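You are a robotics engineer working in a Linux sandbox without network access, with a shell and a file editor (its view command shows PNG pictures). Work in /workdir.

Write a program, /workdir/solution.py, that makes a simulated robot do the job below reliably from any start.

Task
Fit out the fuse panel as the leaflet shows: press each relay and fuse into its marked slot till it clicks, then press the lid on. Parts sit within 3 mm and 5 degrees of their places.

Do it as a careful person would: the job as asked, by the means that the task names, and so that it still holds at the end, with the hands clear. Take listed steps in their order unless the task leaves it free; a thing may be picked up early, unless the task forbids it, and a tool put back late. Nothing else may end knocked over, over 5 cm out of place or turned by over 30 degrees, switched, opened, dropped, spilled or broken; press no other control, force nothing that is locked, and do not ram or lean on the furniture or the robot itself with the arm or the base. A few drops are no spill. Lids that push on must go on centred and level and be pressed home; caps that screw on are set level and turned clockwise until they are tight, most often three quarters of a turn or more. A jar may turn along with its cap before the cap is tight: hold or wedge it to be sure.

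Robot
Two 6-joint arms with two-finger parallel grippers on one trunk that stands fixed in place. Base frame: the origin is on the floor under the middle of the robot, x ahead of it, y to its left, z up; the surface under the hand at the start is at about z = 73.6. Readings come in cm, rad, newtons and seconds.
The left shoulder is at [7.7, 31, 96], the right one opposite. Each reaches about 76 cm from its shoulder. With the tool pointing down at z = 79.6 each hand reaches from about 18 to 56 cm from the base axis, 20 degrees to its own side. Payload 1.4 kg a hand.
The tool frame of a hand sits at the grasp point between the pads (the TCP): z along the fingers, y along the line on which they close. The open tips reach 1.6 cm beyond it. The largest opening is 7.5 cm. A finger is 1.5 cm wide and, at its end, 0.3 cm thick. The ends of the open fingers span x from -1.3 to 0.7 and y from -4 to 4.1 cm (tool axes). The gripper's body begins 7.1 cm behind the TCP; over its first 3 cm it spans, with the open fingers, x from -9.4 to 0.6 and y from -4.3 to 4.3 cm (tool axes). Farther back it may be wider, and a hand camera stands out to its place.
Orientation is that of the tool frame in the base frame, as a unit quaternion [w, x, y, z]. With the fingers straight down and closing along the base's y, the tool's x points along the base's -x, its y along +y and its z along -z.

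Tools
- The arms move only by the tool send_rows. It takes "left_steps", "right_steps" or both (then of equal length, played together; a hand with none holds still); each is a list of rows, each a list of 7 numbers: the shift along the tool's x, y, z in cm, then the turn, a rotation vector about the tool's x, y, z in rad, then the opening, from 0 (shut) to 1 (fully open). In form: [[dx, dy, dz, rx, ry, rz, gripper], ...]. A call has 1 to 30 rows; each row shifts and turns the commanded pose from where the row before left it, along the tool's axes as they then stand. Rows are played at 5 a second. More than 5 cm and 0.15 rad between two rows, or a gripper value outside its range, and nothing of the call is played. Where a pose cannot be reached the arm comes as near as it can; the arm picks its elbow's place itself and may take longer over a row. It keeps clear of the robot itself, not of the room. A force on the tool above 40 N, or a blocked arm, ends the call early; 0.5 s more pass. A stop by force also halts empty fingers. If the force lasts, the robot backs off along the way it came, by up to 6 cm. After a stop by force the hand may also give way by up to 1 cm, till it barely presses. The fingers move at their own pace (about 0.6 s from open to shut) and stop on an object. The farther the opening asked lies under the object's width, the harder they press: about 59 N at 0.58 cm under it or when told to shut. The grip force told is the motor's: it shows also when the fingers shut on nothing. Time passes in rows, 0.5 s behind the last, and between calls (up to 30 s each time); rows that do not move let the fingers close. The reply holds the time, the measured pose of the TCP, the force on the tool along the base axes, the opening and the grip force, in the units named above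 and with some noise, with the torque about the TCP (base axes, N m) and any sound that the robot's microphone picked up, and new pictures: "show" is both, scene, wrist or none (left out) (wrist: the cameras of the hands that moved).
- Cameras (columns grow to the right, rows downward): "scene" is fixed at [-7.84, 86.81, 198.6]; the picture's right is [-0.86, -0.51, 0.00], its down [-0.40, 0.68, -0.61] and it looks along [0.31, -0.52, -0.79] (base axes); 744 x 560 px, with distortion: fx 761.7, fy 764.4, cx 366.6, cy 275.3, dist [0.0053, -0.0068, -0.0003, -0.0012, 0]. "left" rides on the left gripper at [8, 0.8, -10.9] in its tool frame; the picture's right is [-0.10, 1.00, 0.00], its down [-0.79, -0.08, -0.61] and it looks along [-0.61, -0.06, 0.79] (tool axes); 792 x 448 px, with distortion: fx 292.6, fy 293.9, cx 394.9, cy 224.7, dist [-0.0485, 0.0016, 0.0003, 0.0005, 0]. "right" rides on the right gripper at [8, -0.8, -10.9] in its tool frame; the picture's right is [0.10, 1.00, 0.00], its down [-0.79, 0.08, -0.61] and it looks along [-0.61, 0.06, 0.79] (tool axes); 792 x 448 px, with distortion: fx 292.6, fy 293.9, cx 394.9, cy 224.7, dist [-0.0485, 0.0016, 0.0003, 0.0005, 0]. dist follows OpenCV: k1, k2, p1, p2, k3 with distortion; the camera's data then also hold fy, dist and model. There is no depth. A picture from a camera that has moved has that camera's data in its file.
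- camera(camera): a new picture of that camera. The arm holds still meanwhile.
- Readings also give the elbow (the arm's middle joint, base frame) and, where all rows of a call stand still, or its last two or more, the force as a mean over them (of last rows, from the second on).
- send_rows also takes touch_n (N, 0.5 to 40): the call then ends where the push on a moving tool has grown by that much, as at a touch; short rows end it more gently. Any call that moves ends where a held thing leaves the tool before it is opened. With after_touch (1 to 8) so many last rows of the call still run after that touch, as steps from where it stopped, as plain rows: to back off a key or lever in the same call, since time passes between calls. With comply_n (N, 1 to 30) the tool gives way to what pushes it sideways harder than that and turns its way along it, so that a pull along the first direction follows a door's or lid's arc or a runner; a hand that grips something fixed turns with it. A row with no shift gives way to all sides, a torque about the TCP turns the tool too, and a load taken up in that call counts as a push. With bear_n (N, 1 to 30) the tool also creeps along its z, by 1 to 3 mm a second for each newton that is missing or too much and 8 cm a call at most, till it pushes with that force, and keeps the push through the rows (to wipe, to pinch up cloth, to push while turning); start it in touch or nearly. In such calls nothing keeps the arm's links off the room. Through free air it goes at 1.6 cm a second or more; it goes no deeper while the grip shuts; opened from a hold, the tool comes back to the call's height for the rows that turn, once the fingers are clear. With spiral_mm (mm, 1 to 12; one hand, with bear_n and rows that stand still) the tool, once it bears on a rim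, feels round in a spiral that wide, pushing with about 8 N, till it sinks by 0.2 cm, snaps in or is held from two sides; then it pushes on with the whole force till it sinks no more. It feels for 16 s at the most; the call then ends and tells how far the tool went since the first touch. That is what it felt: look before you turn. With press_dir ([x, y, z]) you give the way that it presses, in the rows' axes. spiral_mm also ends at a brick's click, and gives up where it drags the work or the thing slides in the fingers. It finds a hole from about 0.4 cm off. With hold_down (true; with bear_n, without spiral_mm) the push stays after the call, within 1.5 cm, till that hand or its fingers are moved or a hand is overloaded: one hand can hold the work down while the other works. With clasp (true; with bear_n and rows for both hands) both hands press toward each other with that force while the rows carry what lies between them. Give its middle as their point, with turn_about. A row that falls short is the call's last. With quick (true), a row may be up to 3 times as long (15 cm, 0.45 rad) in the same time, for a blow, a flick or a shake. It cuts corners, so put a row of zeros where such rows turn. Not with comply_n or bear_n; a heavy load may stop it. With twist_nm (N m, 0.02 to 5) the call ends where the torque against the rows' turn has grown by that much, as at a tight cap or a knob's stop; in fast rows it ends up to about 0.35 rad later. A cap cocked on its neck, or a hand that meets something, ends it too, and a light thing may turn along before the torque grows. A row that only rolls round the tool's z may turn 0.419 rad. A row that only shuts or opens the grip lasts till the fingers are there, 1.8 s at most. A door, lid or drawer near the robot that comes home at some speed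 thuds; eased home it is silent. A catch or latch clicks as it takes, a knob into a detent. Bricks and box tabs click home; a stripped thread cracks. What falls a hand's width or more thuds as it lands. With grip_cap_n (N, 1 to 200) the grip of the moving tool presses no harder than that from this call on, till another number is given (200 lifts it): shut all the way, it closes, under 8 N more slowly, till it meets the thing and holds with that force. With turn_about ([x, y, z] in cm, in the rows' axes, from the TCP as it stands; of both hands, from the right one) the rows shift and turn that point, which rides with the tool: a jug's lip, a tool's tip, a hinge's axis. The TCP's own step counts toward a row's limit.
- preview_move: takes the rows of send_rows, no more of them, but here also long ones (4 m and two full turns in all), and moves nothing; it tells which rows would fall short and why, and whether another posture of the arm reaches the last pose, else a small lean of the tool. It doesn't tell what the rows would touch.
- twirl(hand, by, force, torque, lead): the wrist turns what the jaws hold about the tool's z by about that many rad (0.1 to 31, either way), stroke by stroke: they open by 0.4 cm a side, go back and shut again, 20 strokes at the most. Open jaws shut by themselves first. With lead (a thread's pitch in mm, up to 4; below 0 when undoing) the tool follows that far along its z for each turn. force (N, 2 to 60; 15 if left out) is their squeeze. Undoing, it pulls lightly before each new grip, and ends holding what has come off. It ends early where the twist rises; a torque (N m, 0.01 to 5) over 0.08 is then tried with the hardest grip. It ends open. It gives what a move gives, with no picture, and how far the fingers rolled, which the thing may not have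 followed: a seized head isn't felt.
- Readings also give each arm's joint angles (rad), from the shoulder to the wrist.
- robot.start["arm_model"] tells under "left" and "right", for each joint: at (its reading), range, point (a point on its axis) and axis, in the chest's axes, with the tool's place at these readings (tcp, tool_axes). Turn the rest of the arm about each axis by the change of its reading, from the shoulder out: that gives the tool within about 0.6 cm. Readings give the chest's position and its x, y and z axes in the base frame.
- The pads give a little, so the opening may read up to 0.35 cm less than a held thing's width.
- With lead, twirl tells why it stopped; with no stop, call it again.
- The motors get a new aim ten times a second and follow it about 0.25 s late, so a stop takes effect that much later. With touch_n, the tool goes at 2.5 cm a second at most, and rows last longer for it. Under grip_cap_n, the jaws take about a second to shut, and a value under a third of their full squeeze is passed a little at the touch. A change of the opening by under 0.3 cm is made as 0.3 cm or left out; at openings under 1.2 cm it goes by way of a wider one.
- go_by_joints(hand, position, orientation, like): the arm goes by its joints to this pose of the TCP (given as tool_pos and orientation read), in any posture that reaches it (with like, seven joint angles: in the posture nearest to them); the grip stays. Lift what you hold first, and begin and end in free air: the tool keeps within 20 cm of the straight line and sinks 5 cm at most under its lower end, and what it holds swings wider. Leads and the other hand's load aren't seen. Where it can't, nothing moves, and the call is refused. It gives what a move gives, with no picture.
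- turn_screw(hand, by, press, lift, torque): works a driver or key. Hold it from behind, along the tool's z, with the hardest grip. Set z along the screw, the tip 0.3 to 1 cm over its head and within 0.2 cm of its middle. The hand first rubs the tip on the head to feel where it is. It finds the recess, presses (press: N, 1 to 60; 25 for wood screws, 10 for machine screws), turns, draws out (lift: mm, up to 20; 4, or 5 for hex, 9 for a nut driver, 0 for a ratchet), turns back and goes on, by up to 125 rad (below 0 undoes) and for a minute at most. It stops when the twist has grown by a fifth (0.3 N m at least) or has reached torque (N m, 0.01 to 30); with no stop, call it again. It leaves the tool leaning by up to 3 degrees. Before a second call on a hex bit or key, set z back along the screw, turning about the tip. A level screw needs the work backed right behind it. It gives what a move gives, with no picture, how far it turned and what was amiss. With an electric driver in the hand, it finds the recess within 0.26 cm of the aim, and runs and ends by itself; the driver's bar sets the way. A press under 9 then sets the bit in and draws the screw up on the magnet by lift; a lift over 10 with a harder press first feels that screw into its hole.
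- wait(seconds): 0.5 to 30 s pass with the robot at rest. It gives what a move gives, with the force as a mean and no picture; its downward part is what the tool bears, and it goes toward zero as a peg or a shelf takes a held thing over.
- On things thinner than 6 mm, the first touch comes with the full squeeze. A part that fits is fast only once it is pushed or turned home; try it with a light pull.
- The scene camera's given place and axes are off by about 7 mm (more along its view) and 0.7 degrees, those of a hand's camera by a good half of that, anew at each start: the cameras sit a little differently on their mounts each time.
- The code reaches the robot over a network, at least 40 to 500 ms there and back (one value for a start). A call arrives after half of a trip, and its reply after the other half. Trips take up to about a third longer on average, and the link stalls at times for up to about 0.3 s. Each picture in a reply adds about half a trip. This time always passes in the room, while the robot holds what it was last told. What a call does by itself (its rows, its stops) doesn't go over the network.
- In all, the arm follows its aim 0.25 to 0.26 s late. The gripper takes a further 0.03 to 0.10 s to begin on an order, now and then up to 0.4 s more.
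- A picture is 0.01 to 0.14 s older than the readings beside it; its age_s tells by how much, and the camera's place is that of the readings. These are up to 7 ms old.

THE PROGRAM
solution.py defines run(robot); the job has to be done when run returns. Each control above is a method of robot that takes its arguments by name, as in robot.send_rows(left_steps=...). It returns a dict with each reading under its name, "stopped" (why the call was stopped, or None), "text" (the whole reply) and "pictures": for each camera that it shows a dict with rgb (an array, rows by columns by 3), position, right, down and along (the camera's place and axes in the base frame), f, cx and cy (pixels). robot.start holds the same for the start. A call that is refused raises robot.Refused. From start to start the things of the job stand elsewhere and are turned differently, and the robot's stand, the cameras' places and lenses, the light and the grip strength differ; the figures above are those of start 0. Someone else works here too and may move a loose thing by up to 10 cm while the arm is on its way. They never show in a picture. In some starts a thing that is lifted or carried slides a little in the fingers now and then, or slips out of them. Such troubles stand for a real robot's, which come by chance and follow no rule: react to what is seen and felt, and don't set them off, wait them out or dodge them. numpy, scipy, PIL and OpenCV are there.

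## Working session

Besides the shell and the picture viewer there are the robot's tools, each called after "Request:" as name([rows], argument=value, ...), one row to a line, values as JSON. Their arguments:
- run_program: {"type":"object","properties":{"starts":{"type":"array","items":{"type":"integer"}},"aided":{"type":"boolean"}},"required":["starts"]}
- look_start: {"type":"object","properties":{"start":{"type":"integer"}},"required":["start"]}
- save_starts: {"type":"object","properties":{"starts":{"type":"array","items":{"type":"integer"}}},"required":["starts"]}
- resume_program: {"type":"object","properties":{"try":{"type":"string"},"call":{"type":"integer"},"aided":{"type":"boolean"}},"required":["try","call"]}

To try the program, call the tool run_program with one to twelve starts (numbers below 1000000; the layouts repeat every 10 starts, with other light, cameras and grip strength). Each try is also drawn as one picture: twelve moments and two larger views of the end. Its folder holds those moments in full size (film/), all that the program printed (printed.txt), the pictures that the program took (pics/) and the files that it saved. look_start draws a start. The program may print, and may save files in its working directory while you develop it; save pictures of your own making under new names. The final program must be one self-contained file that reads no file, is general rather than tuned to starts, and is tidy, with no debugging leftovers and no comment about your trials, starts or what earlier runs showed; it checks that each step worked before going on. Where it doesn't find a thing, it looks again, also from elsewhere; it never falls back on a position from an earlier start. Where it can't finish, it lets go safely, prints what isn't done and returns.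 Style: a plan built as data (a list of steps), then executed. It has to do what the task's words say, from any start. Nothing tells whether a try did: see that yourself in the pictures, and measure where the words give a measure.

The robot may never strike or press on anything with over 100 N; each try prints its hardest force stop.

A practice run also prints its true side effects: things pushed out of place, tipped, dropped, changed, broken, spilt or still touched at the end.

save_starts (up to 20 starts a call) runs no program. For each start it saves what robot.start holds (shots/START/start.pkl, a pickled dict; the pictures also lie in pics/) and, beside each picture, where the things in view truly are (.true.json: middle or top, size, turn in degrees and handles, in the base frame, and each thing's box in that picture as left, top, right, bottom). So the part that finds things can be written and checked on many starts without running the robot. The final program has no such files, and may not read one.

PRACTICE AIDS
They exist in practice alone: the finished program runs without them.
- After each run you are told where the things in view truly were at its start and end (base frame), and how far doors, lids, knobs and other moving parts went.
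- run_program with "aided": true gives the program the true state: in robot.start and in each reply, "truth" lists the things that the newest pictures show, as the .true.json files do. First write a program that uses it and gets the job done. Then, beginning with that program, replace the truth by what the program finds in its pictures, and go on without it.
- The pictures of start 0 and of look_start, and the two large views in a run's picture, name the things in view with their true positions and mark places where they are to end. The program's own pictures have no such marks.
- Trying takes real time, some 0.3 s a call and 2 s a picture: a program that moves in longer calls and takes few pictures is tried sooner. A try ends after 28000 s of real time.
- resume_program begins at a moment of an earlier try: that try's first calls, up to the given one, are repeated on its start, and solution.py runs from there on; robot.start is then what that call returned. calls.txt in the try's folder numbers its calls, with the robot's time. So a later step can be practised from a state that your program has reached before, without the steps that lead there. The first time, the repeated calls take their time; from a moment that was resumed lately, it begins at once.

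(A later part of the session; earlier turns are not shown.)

```bash
cd /workdir && cat src/50_panel.py src/60_bench.py src/70_spotting.py
```

```text
# ---------------------------------------------------------------- the panel's print

LABEL_SIZE = {"FAN": (2.1, 0.78), "MAIN": (2.45, 0.7), "PUMP": (2.5, 0.62)}
FUSE_LABEL_SIZE = (2.14, 0.78)


class PanelPrint:
    """The marks on the panel's top, drawn to scale."""

    SCALE = 40

    def __init__(self, layout):
        fine = 3 * self.SCALE
        sheet = np.full((*(2 * fine * PANEL_HALF).round().astype(int), 3), 55, np.float32)

        def area(centre, depth, width):
            low = ((PANEL_HALF - centre[:2] - [depth / 2, width / 2]) * fine).round().astype(int)
            high = ((PANEL_HALF - centre[:2] + [depth / 2, width / 2]) * fine).round().astype(int)
            return np.s_[low[0]:high[0], low[1]:high[1]]

        exact = np.zeros(sheet.shape[:2], np.float32)
        for row, column in np.ndindex(3, 5):
            kind, centre = layout[row][column], slot_centre(row, column)
            depth, width = (3.1, 3.1) if row == 0 else (1.25, 3.25)
            exact[area(centre + [0.125, 0, 0], depth + 0.55, width + 0.7)] = 1
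            sheet[area(centre, depth + 0.1, width + 0.1)] = COLOURS[kind]
            sheet[area(centre, depth - 0.1, width - 0.1)] = 55
            for x in ((-0.8, 0.8) if row == 0 else (0.0,)):
                for y in (-0.8, 0.8):
                    sheet[area(centre + [x, y, 0], 0.27, 0.73 if row == 0 else 0.9)] = 5
            length, height = LABEL_SIZE.get(kind, FUSE_LABEL_SIZE)
            patch = sheet[area(centre - [2.03 if row == 0 else 1.13, 0, 0], height, length)]
            patch += 175 * self.lettering(kind, patch.shape[1::-1])[..., None]
        self.rgb = cv2.resize(sheet, None, fx=1 / 3, fy=1 / 3, interpolation=cv2.INTER_AREA)
        self.grey = self.rgb.mean(axis=2) - 55
        self.exact = cv2.resize(exact, None, fx=1 / 3, fy=1 / 3, interpolation=cv2.INTER_AREA)
        step = 1 / self.SCALE
        self.to_panel = np.array([[0, -step, PANEL_HALF[0] - step / 2], [-step, 0, PANEL_HALF[1] - step / 2], [0, 0, 1]])

    @staticmethod
    def lettering(text, size):
        strip = np.zeros((160, 520), np.uint8)
        x = 30
        for letter in text:
            glyph = np.zeros((160, 160), np.uint8)
            cv2.putText(glyph, letter, (20, 125), cv2.FONT_HERSHEY_SIMPLEX, 4, 1, 19)
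            used = np.flatnonzero(glyph.any(axis=0))
            width = {"M": 100, "A": 98, "N": 85, "U": 86, "F": 74, "P": 81, "I": 20, " ": 14}.get(letter, 69)
            if len(used):
                strip[:, x:x + width] = cv2.resize(glyph[:, used[0]:used[-1] + 1], (width, 160))
            x += width + {"F": 0, "A": 13, "M": 16, "I": 19, "U": 18, "P": 14}.get(letter, 12)
        left, top, width, height = cv2.boundingRect(strip)
        return cv2.resize(strip[top:top + height, left:left + width].astype(np.float32), size, interpolation=cv2.INTER_AREA)

    def render(self, image, lens, local, size, fine=1):
        grow = np.array([[fine, 0, (fine - 1) / 2], [0, fine, (fine - 1) / 2], [0, 0, 1]])
        warp = grow @ lens @ local[:3, [0, 1, 3]] @ self.to_panel
        drawn = cv2.warpPerspective(image, warp, (size[0] * fine, size[1] * fine))
        return cv2.resize(drawn, tuple(size), interpolation=cv2.INTER_AREA)

    def find(self, view, height):
        """The level poses at which the marks match the picture best, with their scores."""
        step, size = 0.4, (350, 500)
        to_world = np.array([[step, 0, -20], [0, step, -100], [0, 0, height], [0, 0, 1]])
        seen = view.from_above(blur(view.rgb.mean(axis=2), 0.8), to_world, size)
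        seen = blur(seen, 1) - blur(seen, 3)
        seen *= cv2.erode(view.from_above(view.clear, to_world, size), np.ones((5, 5))) / np.sqrt(blur(seen ** 2, 6) + 12)
        small, found = blur(self.grey, self.SCALE * step / 2), []
        for yaw in np.radians(np.arange(-90, 91, 5)):
            warp = np.array([[1 / step, 0, 35], [0, 1 / step, 35], [0, 0, 1]]) @ rot(yaw * UP) @ self.to_panel
            drawn = cv2.warpAffine(small, warp[:2], (71, 71))
            drawn = blur(drawn, 1) - blur(drawn, 3)
            _, best, _, (x, y) = cv2.minMaxLoc(cv2.filter2D(seen, -1, drawn / np.linalg.norm(drawn)))
            found.append((best, level_pose(yaw, to_world[:3] @ [x, y, 1])))
        return sorted(found, key=lambda item: -item[0])[:2]

    def search(self, view, local, reach):
        """The pose after the turn of the camera that brings the drawn marks onto those in the picture."""
        lens = np.array([[0.5, 0, -0.25], [0, 0.5, -0.25], [0, 0, 1]]) @ view.lens
        small = cv2.resize(view.rgb, None, fx=0.5, fy=0.5, interpolation=cv2.INTER_AREA)
        size = small.shape[1::-1]
        seen = blur(small, 1.0) - blur(small, 3.0)
        seen /= np.sqrt(blur((seen ** 2).sum(axis=2), 6) + 30)[..., None]
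        seen *= cv2.resize(view.clear, size, interpolation=cv2.INTER_AREA)[..., None]
        pad = int(reach / 2)
        seen = cv2.copyMakeBorder(seen, pad, pad, pad, pad, cv2.BORDER_CONSTANT)
        found = []
        for roll in (-0.05, 0.0, 0.05):
            for lift in (-0.8, 0.0, 0.8):
                trial = frame(rot([0, 0, roll])) @ local @ frame(origin=[0, 0, lift])
                drawn = self.render(self.rgb - 55, lens, trial, size, 3)
                drawn = blur(drawn, 1.0) - blur(drawn, 3.0)
                score = cv2.matchTemplate(seen, drawn, cv2.TM_CCORR) / (np.linalg.norm(drawn) + 1)
                _, best, _, where = cv2.minMaxLoc(score)
                x, y = (np.array(where) - pad) / lens[0, 0] * trial[2, 3]
                found.append((best, frame(origin=[x, y, 0]) @ trial))
        return max(found, key=lambda item: item[0])[1]

    @staticmethod
    def least_match(points, match, weight):
        """How well the worst row or column of slots matches."""
        groups = [np.round(points[:, axis] / PITCH) == i for axis in (0, 1) for i in range(-1 - axis, 2 + axis)]
        return min(np.average(match[group], weights=weight[group]) for group in groups if weight[group].sum() > 0.03 * weight.sum())

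    def align(self, view, local, clear, stages=((2, 1.6, 8), (2, 0.8, 5), (1, 0.8, 4))):
        """Refines the panel's pose in the camera's frame; also gives the share of marks that match and their information."""
        share, information = 0.0, np.zeros((6, 6))
        for shrink, sigma, rounds in stages:
            corners = view.pixels(apply(local, [[x * 7.4, y * 11.8, 0] for x in (-1, 1) for y in (-1, 1)]))
            low = np.clip(corners.min(axis=0) - 10, 0, view.size).astype(int)
            size = (np.clip(corners.max(axis=0) + 10, 0, view.size).astype(int) - low) // shrink
            if size.min() < 12:
                return local, 0.0, information
            window = np.s_[low[1]:low[1] + size[1] * shrink, low[0]:low[0] + size[0] * shrink]
            shift = -(low + (shrink - 1) / 2) / shrink
            lens = np.array([[1 / shrink, 0, shift[0]], [0, 1 / shrink, shift[1]], [0, 0, 1]]) @ view.lens
            grey = cv2.resize(view.rgb[window].mean(axis=2, dtype=np.float32), tuple(size), interpolation=cv2.INTER_AREA)
            free = cv2.resize(clear[window].astype(np.float32), tuple(size), interpolation=cv2.INTER_AREA) > 0.9
            for _ in range(rounds):
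                mask = cv2.erode(self.render(np.ones_like(self.grey), lens, local, size), np.ones((3, 3))) * free

                def detail(image):
                    return blur(image * mask, sigma) / (blur(mask, sigma) + 1e-3) - blur(image * mask, 3.5 * sigma) / (blur(mask, 3.5 * sigma) + 1e-3)

                def around(image):
                    return cv2.blur(cv2.blur(image * mask, (13, 13)), (13, 13))

                seen = detail(grey)
                drawn = detail(blur(self.render(self.grey, lens, local, size, 2 + shrink), 0.7 / shrink))
                both, own, other = around(seen * drawn), around(drawn ** 2) + 2, around(seen ** 2) + 2
                gain = np.clip(both / own, 0.25, 2)
                match = np.clip(both / np.sqrt(own * other), 0, 1)
                slope_y, slope_x = np.gradient((seen + gain * drawn) / 2)
                weight = mask * (match ** 2 + 0.02) / (other * (1.05 - match ** 2))
                if shrink == 1:
                    weight *= 0.1 + self.render(self.exact, lens, local, size)
                v, u = np.nonzero((cv2.erode(mask, np.ones((3, 3))) > 0.9) & (cv2.dilate(np.abs(drawn), np.ones((3, 3))) > 2))
                if len(u) < 150:
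                    return local, 0.0, information
                flat = np.column_stack([u, v, np.ones(len(u))]) @ np.linalg.inv(lens @ local[:3, [0, 1, 3]]).T
                points = flat / flat[:, 2:] * [1, 1, 0]
                gx, gy = slope_x[v, u], slope_y[v, u]
                pull = np.column_stack([gx * lens[0, 0], gy * lens[1, 1], gx * (lens[0, 2] - u) + gy * (lens[1, 2] - v)])
                pull = pull * flat[:, 2:] @ local[:3, :3]
                jacobian = np.hstack([pull, np.cross(points, pull)])
                weighted = jacobian.T * weight[v, u] / (12 * sigma ** 2)
                information = weighted @ jacobian
                step = np.linalg.solve(information + np.diag([2, 2, 2, 400, 400, 400]), weighted @ (gain * drawn - seen)[v, u])
                local = nudge(local, step)
                share = self.least_match(points, match[v, u], drawn[v, u] ** 2)
                if np.abs(step * [1, 1, 1, 8, 8, 8]).max() < 0.004 * shrink ** 2:
                    break
        return local, share, information
# ---------------------------------------------------------------- the bench

CELL = 0.25
MAP_ORIGIN = np.array([-45.0, -115.0])
MAP_SIZE = (640, 920)
TALL, WALL = 32.0, 200.0
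PLATE_CENTRE, PLATE_HALF = np.array([0, 0, -12.2]), np.array([17.7, 45.7, 2.4])


def disc(radius):
    return cv2.getStructuringElement(cv2.MORPH_ELLIPSE, (2 * round(radius / CELL) + 1,) * 2)


def opened(mask, radius):
    return cv2.morphologyEx(mask.astype(np.uint8), cv2.MORPH_OPEN, disc(radius)) > 0


def distance_to(mask):
    return np.minimum(cv2.distanceTransform((~mask).astype(np.uint8), cv2.DIST_L2, 5) * CELL, 99)


def cells(points):
    return (np.asarray(points)[..., :2] - MAP_ORIGIN) / CELL


def look_up(chart, points):
    index = np.clip(cells(points) + 0.5, 0, np.array(MAP_SIZE) - 1).astype(np.int32)
    return chart[index[..., 1], index[..., 0]]


def blank_map():
    return np.zeros(MAP_SIZE[::-1], np.float32)


class Bench:
    """What is known of the bench top: its level, where it is bare, and the things on it."""

    def __init__(self, level, chest, hands):
        self.level, self.chest, self.things = level, chest, []
        self.robot_outline = np.vstack([apply(chest, CORNERS * (PLATE_HALF + 6)), *hands])
        self.top = self.bare = blank_map() > 0
        self.fixed = self.inland = blank_map()

    def from_above(self, view, image, height=0.0):
        to_world = np.array([[CELL, 0, MAP_ORIGIN[0]], [0, CELL, MAP_ORIGIN[1]], [0, 0, self.level + height], [0, 0, 1]])
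        return view.from_above(image, to_world, MAP_SIZE)

    def sharpness(self, view, height=0.0):
        """How many of the view's pixels fall on each square cm."""
        x, y = (MAP_ORIGIN[i] + CELL * np.arange(MAP_SIZE[i], dtype=np.float32) - view.pose[i, 3] for i in (0, 1))
        above = view.pose[2, 3] - self.level - height
        density = view.lens[0, 0] ** 2 * above / (np.add.outer(y ** 2, x ** 2) + above ** 2) ** 1.5
        return np.clip(density, 0, 150).astype(np.float32) * self.from_above(view, cv2.erode(view.clear, np.ones((9, 9))), height)

    def chart(self, views):
        """Marks as bare what any view shows as bench, and as tall what no known thing explains."""
        votes = sum(self.from_above(view, cv2.erode(benchness(view.rgb), np.ones((2, 2)))) * self.sharpness(view) for view in views)
        count, labels, stats, _ = cv2.connectedComponentsWithStats(opened(votes > 4, 1).astype(np.uint8))
        if count < 2:
            raise Setback("the bench is not in sight")
        areas = stats[1:, cv2.CC_STAT_AREA]
        outline = np.argwhere(np.isin(labels, 1 + np.flatnonzero(areas > 0.15 * areas.max())))[:, ::-1]
        self.top = fill_hull(blank_map(), outline, 1) > 0
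        self.bare = self.top & (votes > 4)
        room = fill_hull(blank_map(), np.vstack([outline, cells(self.robot_outline)]), 1) > 0
        plate = fill_hull(blank_map(), cells(apply(self.chest, CORNERS * PLATE_HALF)), 1) > 0
        self.inland = distance_to(plate | ~self.top)
        unknown = self.top & ~self.bare & (distance_to(plate) > 6) & (distance_to(self.heights(self.things) > 0) > 1.5)
        self.fixed = np.where(room, np.where(opened(unknown, 2.5), TALL, 0), WALL).astype(np.float32)

    def overlay(self, views, kind, height):
        """How much each place at that height looks like the kind of thing, over all views."""
        total, weights = blank_map(), blank_map() + 20
        for view in views:
            weight = self.sharpness(view, height) ** 1.5
            total += weight * self.from_above(view, likeness(view, kind), height)
            weights += weight
        return total / weights

    def heights(self, things):
        boxes = [box for thing in things for box in apply(thing.pose, thing.shape.corners)]
        chart = blank_map()
        for box in sorted(boxes, key=lambda box: box[:, 2].max()):
            fill_hull(chart, cells(box), box[:, 2].max() - self.level)
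        return chart

    def without(self, *things):
        return Obstacles(self, np.maximum(self.fixed, self.heights([t for t in self.things if t not in things])))


class Obstacles:
    """Tells how far points are from the things on the bench and from the robot's trunk."""

    STEPS = np.array([1.05, 1.9, 2.9, 4.1, 5.1, 7.1, 10, TALL, WALL], np.float32)

    def __init__(self, bench, heights):
        self.bench = bench
        self.flat = np.stack([distance_to(heights > low) for low in (0, *self.STEPS[:-1])], axis=-1)

    def distance(self, points):
        flat = look_up(self.flat, points)
        above = (points[..., 2:] - self.bench.level).astype(np.float32) - self.STEPS
        return np.where(flat > 0, np.hypot(flat, np.maximum(above, 0)), np.maximum(above, -2)).min(axis=-1)

    def trunk_distance(self, points):
        local = apply(inverse(self.bench.chest), points)
        beyond = np.abs(local - PLATE_CENTRE) - PLATE_HALF
        plate = length(np.maximum(beyond, 0)) + np.minimum(beyond.max(axis=-1), 0)
        x, y, z = np.moveaxis(local, -1, 0)
        shoulders = np.sqrt((x - 6) ** 2 + (np.abs(y) - 30) ** 2 + (z - np.clip(z, -8, 1)) ** 2) - 7.4
        return np.minimum(np.minimum(plate, shoulders), np.hypot(x + 2, y) - 6)

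    def clearance(self, arm, postures, opening, other=None):
        """The least room between the arm and anything but the bench top."""
        centres, radii = arm.balls(postures, opening)
        room = (self.distance(centres) - radii).min(axis=-1)
        trunk = self.trunk_distance(centres) - np.clip(radii + 0.4, 2, 3.9)
        trunk[..., -7:-4] = 9
        room = np.minimum(room, trunk.min(axis=-1))
        if other is not None:
            big = radii > 1.55
            for centre, radius in zip(*other):
                room = np.minimum(room, (length(centres[..., big, :] - centre) - radii[big]).min(axis=-1) - radius)
        return room
# ---------------------------------------------------------------- telling things in pictures

# The ranges of hue (degrees), saturation and brightness (the bench's is 1) of a thing's upper face.
PALE = (None, (-1, 0.22), (1.15, 9))
LOOKS = {
    "stand": PALE, "lid": (None, (-1, 0.45), (-1, 1.0)), "FAN": PALE, "MAIN": PALE,
    "PUMP": ((11, 27), (0.27, 0.82), (0.85, 2.6)),
    "20 A": ((42, 70), (0.27, 2), (1.3, 9)), "30 A": ((108, 142), (0.3, 2), (1.3, 9)),
    "40 A": ((18, 42), (0.27, 2), (1.6, 9)), "50 A": ((-15, 11), (0.27, 2), (1.1, 9)),
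    "60 A": ((192, 232), (0.22, 2), (1.0, 9)),
}


def inside(values, bounds, softness):
    return np.clip(np.minimum(values - bounds[0], bounds[1] - values) / softness + 0.5, 0, 1)


def likeness(view, kind):
    """How much each pixel looks like the upper face of that kind of thing."""
    rgb = blur(view.rgb, 0.7)
    hue, saturation, bright = cv2.split(cv2.cvtColor(rgb, cv2.COLOR_RGB2HSV))
    hue_range, saturations, brightnesses = LOOKS[kind]
    tint = inside((hue + 60) % 360 - 60, hue_range, 5) if hue_range else inside(hues(rgb)[0], (-0.1, 0.075), 0.04)
    return tint * inside(saturation, saturations, 0.1) * inside(bright / view.brightness, brightnesses, 0.3)


def best_rectangle(chart, half):
    """The score, centre and yaw of the rectangle that stands out most on a chart of the bench."""
    left, top, width, height = cv2.boundingRect((chart > 0.3).astype(np.uint8))
    best = 0.0, np.zeros(2), 0.0
    if width:
        radius = int((length(half) + 1) / CELL)
        points = grid(*[np.arange(-radius, radius + 1) * CELL] * 2)[:, ::-1]
        for yaw in np.arange(0, np.pi, 0.4 / length(half)):
            beyond = (np.abs(points @ rot(yaw * UP)[:2, :2]) - half).max(axis=1).reshape(2 * radius + 1, -1)
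            core, ring = inside(beyond, (-99, 0), CELL), inside(beyond, (0.1, 0.7), CELL)
            scores = cv2.filter2D(chart[top:top + height, left:left + width], -1, core / core.sum() - 0.8 * ring / ring.sum(),
                                  borderType=cv2.BORDER_CONSTANT)
            _, score, _, cell = cv2.minMaxLoc(scores)
            if score > best[0]:
                best = score, MAP_ORIGIN + CELL * np.add(cell, (left, top)), yaw
    return best


def level_spread(pose, shift=1.0, turn=0.3):
    """How far a thing that lies on a level top may be off, along its own axes."""
    up = pose[2, :3] ** 2
    return np.concatenate([0.04 + shift * (1 - up), 0.005 + turn * up])


def face_rims(view, half, local):
    """For each face of a box that shows well: points on its rim, the ways out from them, and its colour."""
    eye = inverse(local)[:3, 3]
    for axis in range(3):
        normal, u, v = np.roll(np.eye(3), -axis, axis=0)
        centre = normal * half * np.sign(eye[axis])
        ways = np.repeat([u, -u, v, -v], 9, axis=0)
        points = centre + (ways + np.cross(normal, ways) * np.tile(np.linspace(-0.8, 0.8, 9), 4)[:, None]) * half
        pixels = view.pixels(apply(local, points))
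        if abs(eye[axis]) > half[axis] and min(cv2.minAreaRect(pixels.astype(np.float32))[1]) > 6:
            inner = view.pixels(apply(local, centre + 0.6 * (points - centre)))
            shown = sample(view.clear, inner) > 0
            if shown.sum() > 5:
                yield points, ways, np.tile(np.median(sample(view.rgb, inner)[shown], axis=0), (len(points), 1))


def snap(view, shape, guess, spread, reach=0.45, held=False):
    """The pose near the guess at which the body's edges lie on those in the picture, and the share of them that do."""
    rgb, state, share = blur(view.rgb, 0.6), np.zeros(7), 0.0
    prior = np.diag(np.append(spread, 0.4) ** -2.0)
    for narrowing in (1, 0.7, 0.4, 0.2, 0):
        local = inverse(view.pose) @ nudge(guess, state[:6])
        faces = list(face_rims(view, shape.half, local))
        if not faces:
            return guess, 0.0
        points, ways, colours = (np.vstack(column) for column in zip(*faces))
        pixels = view.pixels(apply(local, points))
        along = view.pixels(apply(local, points + 0.01 * (np.abs(points) < 0.9 * shape.half))) - pixels
        across = unit(along[:, ::-1] * [1, -1])
        across *= np.sign(((view.pixels(apply(local, points + 0.01 * ways)) - pixels) * across).sum(axis=1))[:, None]
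        width = max(2.0, narrowing * reach * view.lens[0, 0] / max(local[2, 3], 8))
        offsets = np.arange(-width - 2, width + 0.6, 0.5)
        profile = sample(rgb, pixels[:, None] + offsets[:, None] * across[:, None])
        own = np.exp(-(length(profile - colours[:, None]) / (14 + 0.25 * length(colours))[:, None]) ** 2)
        slope = length(profile[:, 5:] - profile[:, 3:-2])
        offsets = offsets[4:-1]
        worth = np.sqrt(slope) * own[:, :-5] * np.exp(-(offsets / width) ** 2 / 2)
        near = np.abs(offsets - offsets[worth.argmax(axis=1), None]) < 1.1
        misses = np.average(offsets * near, axis=1, weights=near * slope ** 3 + 1e-9)
        strength = worth.max(axis=1) ** 2
        shown = sample(np.ones_like(view.clear) if held else view.clear, pixels + 1.5 * across) > 0
        trials = nudge(local, 1e-3 * np.eye(6))
        jacobian = np.column_stack([*((view.pixels(apply(trials, points)) - pixels) * across).sum(axis=-1) * 1e3, np.ones(len(points))])
        misses, step = misses - state[6], np.zeros(7)
        for tolerance in (width, width / 2, width / 3):
            weights = shown * strength / (strength + 8) / (1 + ((misses - jacobian @ step) / tolerance) ** 2) ** 2
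            step = np.linalg.solve(jacobian.T * weights @ jacobian + prior, jacobian.T * weights @ misses - prior @ state)
        state += step
        share = (shown & (strength > 3) & (np.abs(misses - jacobian @ step) < 1)).sum() / max(shown.sum(), 0.7 * len(points))
    return nudge(guess, state[:6]), share


def blade_evidence(view, shape, pose):
    """How clearly blades stand out from their background where that pose would have them."""
    local = inverse(view.pose) @ pose
    body = cv2.convexHull(view.pixels(apply(local, shape.corners[0] * 1.08)).astype(np.float32))
    contrasts = []
    for (centre, half), depth in product(shape.boxes[1:], (-0.6, -0.2, 0.2)):
        cut = view.pixels(apply(local, centre + half * grid([-1, 1], [-1, 1], [depth])))
        middle = cut.mean(axis=0)
        across = unit((view.pixels(apply(local, centre + half * UP)) - middle)[::-1] * [1, -1])
        width = np.abs((cut - middle) @ across).max()
        line = middle + np.outer([-width - 2, width + 2, *np.linspace(-0.8, 0.8, 5) * width], across)
        if sample(view.clear, line).all() and cv2.pointPolygonTest(body, middle.tolist(), False) < 0:
            colours = sample(view.rgb, line).astype(float)
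            contrasts.append(np.tanh(length(length(colours[2:, None] - colours[:2]).min(axis=1)) / view.brightness / 3))
    return sum(contrasts) / (len(contrasts) + 3)
```

```bash
cd /workdir && cat src/80_moving.py src/82_looking.py src/84_finding.py
```

```text
# ---------------------------------------------------------------- moving about

BENCH_UNDER_CHEST = 22.0


class Mover:
    """Takes the hands from place to place, clear of everything known."""

    def __init__(self, robot):
        self.robot = robot
        chest = frame(np.transpose(robot.start["chest axes"]), robot.start["chest position"])
        self.arms = [Arm(robot, name, chest) for name in ("left", "right")]
        self.random = np.random.default_rng(0)
        hands = [apply(arm.pose, CORNERS * 12) for arm in self.arms]
        self.bench = Bench(chest[2, 3] - BENCH_UNDER_CHEST, chest, hands)
        self.parking = {arm: self.drawn_in(arm, arm.joints[0]) for arm in self.arms}

    def drawn_in(self, arm, swing):
        place = arm.kin.base * [1, 1, 0] + 19 * heading(swing) + (self.bench.level + 28) * UP
        return arm.kin.solve(frame(tool_axes(swing, 0.0), place))

    def partner(self, arm):
        return self.arms[arm is self.arms[0]]

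    def partner_balls(self, arm, parked=True):
        other = self.partner(arm)
        posture = self.parking[other] if parked else other.posture
        centres, radii = other.balls(posture, other.opening)
        hand = apply(other.kin.forward(posture), [[0, 0, -2], [-4.4, 0, -8], [7, 0, -11.5]])
        return np.vstack([hand, centres[radii > 3.5]]), np.append([6, 7.5, 4], radii[radii > 3.5])

    def park(self, arm):
        if np.abs(arm.posture - self.parking[arm]).max() > 0.1:
            self.travel(arm, self.parking[arm], alone=False)

    def route(self, arm, goal, obstacles):
        """Postures that lead to the goal: up, across by way of a free posture, and down."""
        kin, start = arm.kin, arm.posture
        other = self.partner_balls(arm, parked=False)
        ends = kin.forward(np.array([start, goal]))
        lifted = kin.solve(raised(ends[:, None], np.array([0, 3, 6, 10, 15, 22])))
        first, last = np.repeat(lifted[0], 6, axis=0), np.tile(lifted[1], (6, 1))
        best = (np.inf, np.inf, None)
        for spread in (0, 0.15, 0.15, 0.3, 0.3, 0.3, 0.3, 0.5, 0.5, 0.5, 0.5, 0.5, 0.7, 0.7, 0.7, 0.7):
            middle = (first + last) / 2 + spread * self.random.normal(size=first.shape)
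            inner = [kin.within(posture, 0.12) for posture in (first, middle, last)]
            corners = np.array(np.broadcast_arrays(start, *inner, goal))
            way = np.vstack([np.linspace(a, b, n) for a, b, n in zip(corners, corners[1:], (6, 16, 16, 6))])
            tool = kin.forward(way)
            centres, radii = arm.balls(way, arm.width)
            room = np.minimum(obstacles.clearance(arm, way, max(arm.width, arm.opening), other),
                              (centres[..., 2] - radii).min(axis=-1) - self.bench.level)
            cost = np.abs(np.diff(corners, axis=0) * [1.5, 1.5, 1, 1, 1, 0.7]).max(axis=-1).sum(axis=0)
            if arm.load:
                load = apply(tool @ arm.hold, arm.load.shape.points)
                gaps = [obstacles.distance(load), obstacles.trunk_distance(load), load[..., 2] - self.bench.level]
                room = np.minimum(room, np.min(gaps, axis=(0, -1)))
                cost += 3 * (look_up(self.bench.inland, tool[..., :3, 3]) < 6).mean(axis=0)
            moved = [length(centres - centres[end]).min(axis=-1) for end in (0, -1)]
            wanted = np.minimum(np.minimum(room[0] + 0.25 * moved[0], room[-1] + 0.25 * moved[1]) - 0.2, 2.5)
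            lack = np.maximum(wanted - room, 0).max(axis=0)
            cost += 4 * lack + 20 * np.maximum(np.minimum(wanted, 0.8) - room, 0).max(axis=0)
            choice = cost.argmin()
            if cost[choice] < best[0]:
                best = cost[choice], lack[choice], corners[1:, choice]
            if best[1] < 0.3:
                break
        if best[1] > 2:
            raise Setback(f"the {arm.name} arm has no free way")
        return best[2]

    def travel(self, arm, goal, beside=None, alone=True, **options):
        if alone:
            self.park(self.partner(arm))
        postures = self.route(arm, goal, self.bench.without(arm.load, beside))
        arm.follow(arm.reading_at(postures), **options)
# ---------------------------------------------------------------- looking

SIGHTING_NOISE = np.array([0.04, 0.04, 0.06, 0.0016, 0.0016, 0.0016])
PANEL_MARKS = grid(np.linspace(-5.5, 5.5, 5), np.linspace(-10, 10, 7), [0])


class Observer(Mover):
    """Finds the things on the bench, and learns the arms' errors from pictures of the panel."""

    def __init__(self, robot):
        super().__init__(robot)
        self.views = [arm.look() for arm in self.arms]
        self.open_view = dict(zip(self.arms, self.views))
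        self.layout = LEAFLET
        self.marks = PanelPrint(self.layout)
        self.panel = None

    def look_from(self, arm, posture, alone=True):
        arm.opening = FULL_OPENING
        self.travel(arm, posture, alone=alone, still=1, show="wrist")
        return arm.look()

    def find_panel(self):
        for lean, yaws in ((0.7, (-0.7, 0.0, 0.7)), (0.35, (1.1, 0.35, -0.35, -1.1)), (0.9, (-0.9, -0.2, 0.2, 0.9))):
            for arm, yaw in product(self.arms, yaws):
                pose = frame(tool_axes(yaw, lean))
                wrist = arm.kin.base + 24 * heading(arm.kin.rest[0]) + 24 * UP
                posture = arm.kin.solve(shifted(pose, wrist - apply(pose, arm.kin.wrist)))
                if arm.kin.margin(posture) > 0.05 and abs(yaw - posture[0]) < 1.3:
                    self.views.append(self.look_from(arm, posture, alone=False))
            if self.spot_panel():
                return self.take_in([], 70)
        raise Setback("the panel is not in sight")

    def spot_panel(self):
        for offset in (0, 3, -3, 6, -6):
            guesses = [(score, pose, view) for view in self.views
                       for score, pose in self.marks.find(view, self.bench.level + PANEL_HEIGHT + offset)]
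            for _, pose, view in sorted(guesses, key=lambda guess: -guess[0])[:4]:
                if self.sight(view, pose, 12):
                    self.panel = Thing("panel", PANEL, pose)
                    self.bench.things.append(self.panel)
                    self.calibrate()
                    return True
        return False

    def sight(self, view, pose, reach):
        """Measures the panel's pose in the view's camera, if enough of it shows within reach pixels of the guess."""
        local, view.sighting = inverse(view.pose) @ pose, None
        if sample(view.clear, view.pixels(apply(local, PANEL_MARKS))).mean() > 0.6:
            local = self.marks.search(view, local, reach) if reach else local
            local, share, information = self.marks.align(view, local, view.clear)
            if share > 0.7 and (not reach or sample(view.clear, view.pixels(apply(local, PANEL_MARKS))).mean() > 0.84):
                spread = np.linalg.inv(information + 1e-3 * np.eye(6)) + np.diag(SIGHTING_NOISE ** 2)
                view.sighting = local, np.linalg.inv(np.linalg.cholesky(spread))
        return view.sighting is not None

    def take_in(self, views, reach):
        """Adds views to the calibration and the chart. Sightings that disagree with the rest are made again."""
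        self.views += views
        for view in self.views:
            if not view.sighting:
                self.sight(view, self.panel.pose, reach)
        self.calibrate()
        for view in self.views:
            if not view.sighting or length((view.pose @ view.sighting[0])[:3, 3] - self.panel.place) > 0.5:
                self.sight(view, self.panel.pose, 0)
        self.calibrate()
        self.bench.chart(self.views)

    def calibrate(self):
        """Finds the arms' errors and the panel's pose that agree best with all sightings."""
        groups = []
        for arm in self.arms:
            seen = [(view.joints, view.trail, *view.sighting) for view in self.views if view.arm is arm and view.sighting]
            groups.append([np.array(column) for column in zip(*seen)])

        def misfit(values):
            terms = [values[4:]]
            for arm, group, errors in zip(self.arms, groups, USUAL_ERRORS + values[4:].reshape(2, -1) * ERROR_SPREAD):
                if group:
                    joints, trail, local, weight = group
                    off = difference(level_pose(values[3], values[:3]), arm.camera(joints, trail, errors) @ local)
                    off = (weight @ off[..., None])[..., 0]
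                    terms.append((off / (1 + (off ** 2).sum(axis=1, keepdims=True) / 25) ** 0.4).ravel())
            return np.concatenate(terms)

        first = np.concatenate([self.panel.place, rotvec(self.panel.pose)[2:], 
                                *((arm.errors - USUAL_ERRORS) / ERROR_SPREAD for arm in self.arms)])
        values = least_squares(misfit, first, x_scale="jac", max_nfev=40).x
        self.panel.pose = level_pose(values[3], values[:3])
        self.bench.level = values[2] - PANEL_HEIGHT
        for arm, errors in zip(self.arms, USUAL_ERRORS + values[4:].reshape(2, -1) * ERROR_SPREAD):
            arm.adopt(errors)
        for view in self.views:
            view.correct()

    def vantages(self, arm, heights, count=5000):
        """Postures of all sorts that keep the hand well clear, at the given heights over the bench."""
        draw = self.random.uniform
        swing = draw(-2.1, 2.1, count)
        place = arm.kin.base * [1, 1, 0] + draw(10, 62, (count, 1)) * heading(swing)
        pose = frame(tool_axes(swing + draw(-1.9, 1.9, count), draw(-0.8, 1.0, count)), place)
        pose = raised(pose @ frame(rot(np.outer(draw(-0.25, 0.25, count), [1, 0, 0]))), self.bench.level + draw(*heights, count))
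        postures = arm.kin.solve(pose)
        postures = postures[arm.kin.margin(postures) > 0.16]
        return postures[self.bench.without().clearance(arm, postures, FULL_OPENING, self.partner_balls(arm)) > 3.5]

    def visibility(self, arm, postures, points):
        """How many pixels a level square cm at each point would get, and how steeply it would be seen."""
        view, cameras = self.open_view[arm], arm.kin.forward(postures) @ arm.mount
        local = apply(inverse(cameras), points)
        shown = sample(cv2.erode(view.clear, np.ones((15, 15)), borderValue=0), view.pixels(local)) * (local[..., 2] > 8)
        rays = cameras[:, None, :3, 3] - points
        plate = apply(self.bench.chest, PLATE_CENTRE) + PLATE_HALF * UP
        crossing = points + rays * (plate[2] - points[:, 2:]) / rays[..., 2:]
        shown = shown * np.any(np.abs(crossing - plate)[..., :2] > PLATE_HALF[:2], axis=-1)
        steep = rays[..., 2] / length(rays)
        return shown * steep * (view.lens[0, 0] / length(rays)) ** 2, steep

    def visit(self, stops):
        """Takes a picture at each (arm, posture), always going on to the nearest."""
        stops, views = list(stops), []
        while stops:
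            last = views[-1].arm if views else None
            ways = [np.abs(posture - arm.posture).max() + 9 * (arm is not last) for arm, posture in stops]
            arm, posture = stops.pop(int(np.argmin(ways)))
            try:
                views.append(self.look_from(arm, posture))
            except Setback:
                continue
        return views

    def scan(self, points, count, heights=(20, 36)):
        """Pictures that together show the points from above and from different sides."""
        stops, worth, eyes = [], [], []
        for arm in self.arms:
            postures = self.vantages(arm, heights)[:500]
            if len(postures):
                density, steep = self.visibility(arm, postures, points)
                stops += [(arm, posture) for posture in postures]
                worth.append(np.sqrt(np.minimum(density / 120, 1)) * steep)
                eyes.append(apply(arm.kin.forward(postures), arm.mount[:3, 3]))
        if not stops:
            raise Setback("there is no room to look around")
        worth, eyes, need, chosen = np.vstack(worth), np.vstack(eyes), np.ones(len(points)), []
        for _ in range(count):
            best = np.argmax(worth ** 2 @ need)
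            chosen.append(stops[best])
            need *= 1 - 0.85 * worth[best] ** 2
            worth *= np.minimum(length(eyes - eyes[best]) / 14, 1)[:, None]
        return self.visit(chosen)

    def bench_points(self):
        points = apply(self.panel.pose, grid(np.arange(-32, 25, 4), np.arange(-60, 61, 4), [-PANEL_HEIGHT]))
        return points[look_up(self.bench.top, points)]

    def survey(self):
        self.take_in(self.scan(self.bench_points(), 9), 40)

    def learn_errors(self):
        """Looks at the panel from those postures that tell the most about each arm."""
        stops = []
        for arm in self.arms:
            postures = self.vantages(arm, (9, 26), 20000)
            density = self.visibility(arm, postures, apply(self.panel.pose, PANEL_MARKS))[0]
            worth = np.minimum(density.mean(axis=1) / 130, 1) * ((density > 0).mean(axis=1) > 0.8)
            order = np.argsort(-worth)[:300]
            postures, worth = postures[order], worth[order]
            seen = [inverse(arm.camera(postures, 0, arm.errors + errors)) @ self.panel.pose
                    for errors in np.vstack([0 * ERROR_SPREAD, 0.01 * np.diag(ERROR_SPREAD)])]
            slopes = np.stack([difference(seen[0], other) * 100 / SIGHTING_NOISE for other in seen[1:]], axis=-1)
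            gains = np.swapaxes(slopes, 1, 2) @ slopes * worth[:, None, None] ** 3
            known = np.eye(len(ERROR_SPREAD))
            for _ in range(9):
                best = np.linalg.slogdet(known + gains)[1].argmax()
                known = known + gains[best]
                gains[best] = 0
                stops.append((arm, postures[best]))
        self.take_in(self.visit(stops), 40)
# ---------------------------------------------------------------- finding things

GOOD_MATCH = 0.4


def variants(shape, rests):
    """The poses in which a thing's body fills the same room."""
    turns = level_pose(np.arange(0, 4, 1 if shape is RELAY else 2) * np.pi / 2)
    return (turns @ rests[:, None]).reshape(-1, 4, 4)


def best_views(views, place, count=5):
    def worth(view):
        ray = view.pose[:3, 3] - place
        shown = sample(view.clear, view.project(place + CORNERS * [2, 2, 1])).mean()
        return shown ** 3 * ray[2] ** 2 / length(ray) ** 4

    return [view for view in sorted(views, key=worth, reverse=True)[:count] if worth(view) > 0]


class Finder(Observer):
    """Keeps track of where the loose things are."""

    def spot(self, thing, views, area, floor=0.0, tumbled=False):
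        """The score and pose of the best match for the thing within an area of the bench."""
        shape, rest = thing.shape, thing.shape.rests[0]
        half = np.abs(rest[:3, :3]) @ shape.half
        chart = self.bench.overlay(views, thing.kind, floor + 2 * half[2])
        score, centre, yaw = best_rectangle(chart * area, half[:2])
        ground = level_pose(yaw, [*centre, self.bench.level + floor])
        poses = variants(shape, shape.rests[:2 if tumbled else 1])
        evidence, steps, shares = np.zeros(len(poses)), [np.zeros(6)], [0.05]
        for view in best_views(views, ground[:3, 3] + half[2] * UP):
            pose, share = snap(view, shape, ground @ rest, level_spread(rest))
            steps.append(difference(ground, pose @ inverse(rest)) * [1, 1, 0, 0, 0, 1])
            shares.append(share)
            evidence += [share * blade_evidence(view, shape, pose @ inverse(rest) @ other) for other in poses]
        evidence[:4] *= 1.3
        return score, nudge(ground, np.average(steps, axis=0, weights=np.square(shares))) @ poses[evidence.argmax()]

    def vacant(self, thing):
        """Where on the bench no other known thing is."""
        others = self.bench.heights([other for other in self.bench.things if other not in (thing, self.panel)])
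        small = thing.shape in (FUSE, RELAY)
        return (self.bench.inland > 0) & (others + small * self.bench.fixed == 0) & (self.bench.heights([self.panel]) < 2)

    def take_stock(self):
        stock = [("stand", shape) for shape in STANDS] + [("lid", LID)]
        stock += [(kind, FUSE) for row in self.layout[1:] for kind in row] + [(kind, RELAY) for kind in self.layout[0]]
        self.bench.things = [self.panel]
        for kind, shape in stock:
            thing = Thing(kind, shape, self.panel.pose)
            for wider in (False, True):
                if wider:
                    self.survey()
                score, thing.pose = self.spot(thing, self.views, self.vacant(thing))
                if score > GOOD_MATCH:
                    self.bench.things.append(thing)
                    break
            if shape is LID:
                self.bench.chart(self.views)
        pale = [thing for thing in self.bench.things if thing.kind in ("FAN", "MAIN")]
        for thing, kind in zip(sorted(pale, key=self.whiteness), sorted(thing.kind for thing in pale)):
            thing.kind = kind
        self.views = []

    def whiteness(self, thing):
        top = thing.place + grid([-0.6, 0, 0.6], [-0.6, 0, 0.6], [1.4])
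        colours = [np.median(sample(view.rgb, view.project(top)), axis=0) / view.brightness
                   for view in best_views(self.views, thing.place)]
        return np.median([green * ((red + 0.1) / (blue + 0.1)) ** 4 for red, green, blue in colours])

    def confirm(self, thing, view, reach=0.8):
        """Corrects the thing's pose from a close picture."""
        pose, share = snap(view, thing.shape, thing.pose, level_spread(thing.pose), reach)
        if share < (0.3 if thing.shape is LID else 0.55):
            thing.lost = True
            raise Setback(f"the {thing.kind} is not where it was")
        rest = thing.shape.rests[thing.rest]
        ground = thing.pose @ inverse(rest)
        ground = nudge(ground, difference(ground, pose @ inverse(rest)) * [1, 1, 0, 0, 0, 1])
        poses = ground @ variants(thing.shape, rest[None])
        evidence = [blade_evidence(view, thing.shape, other) for other in poses]
        if thing.rest < 2 and max(evidence) > 2 * evidence[0] + 0.12:
            thing.pose = poses[np.argmax(evidence)]
            raise Setback(f"the {thing.kind} lies another way round")
        thing.pose = poses[0]

    def search(self, thing):
        """Looks for a thing round its last place, then all over the bench and on the other things."""
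        around = thing.place * [1, 1, 0] + grid(np.arange(-12, 13, 3), np.arange(-12, 13, 3), [self.bench.level])
        near = fill_hull(blank_map(), cells(around), 1) > 0
        views = []
        for points, count, area in ((around, 3, near), (self.bench_points(), 8, self.bench.top)):
            views += self.scan(points, count, (12, 30))
            score, pose = self.spot(thing, views, area & self.vacant(thing), tumbled=True)
            if score > GOOD_MATCH + 0.1:
                thing.pose, thing.lost = pose, False
                return
        raise Setback(f"the {thing.kind} is not in sight")
```

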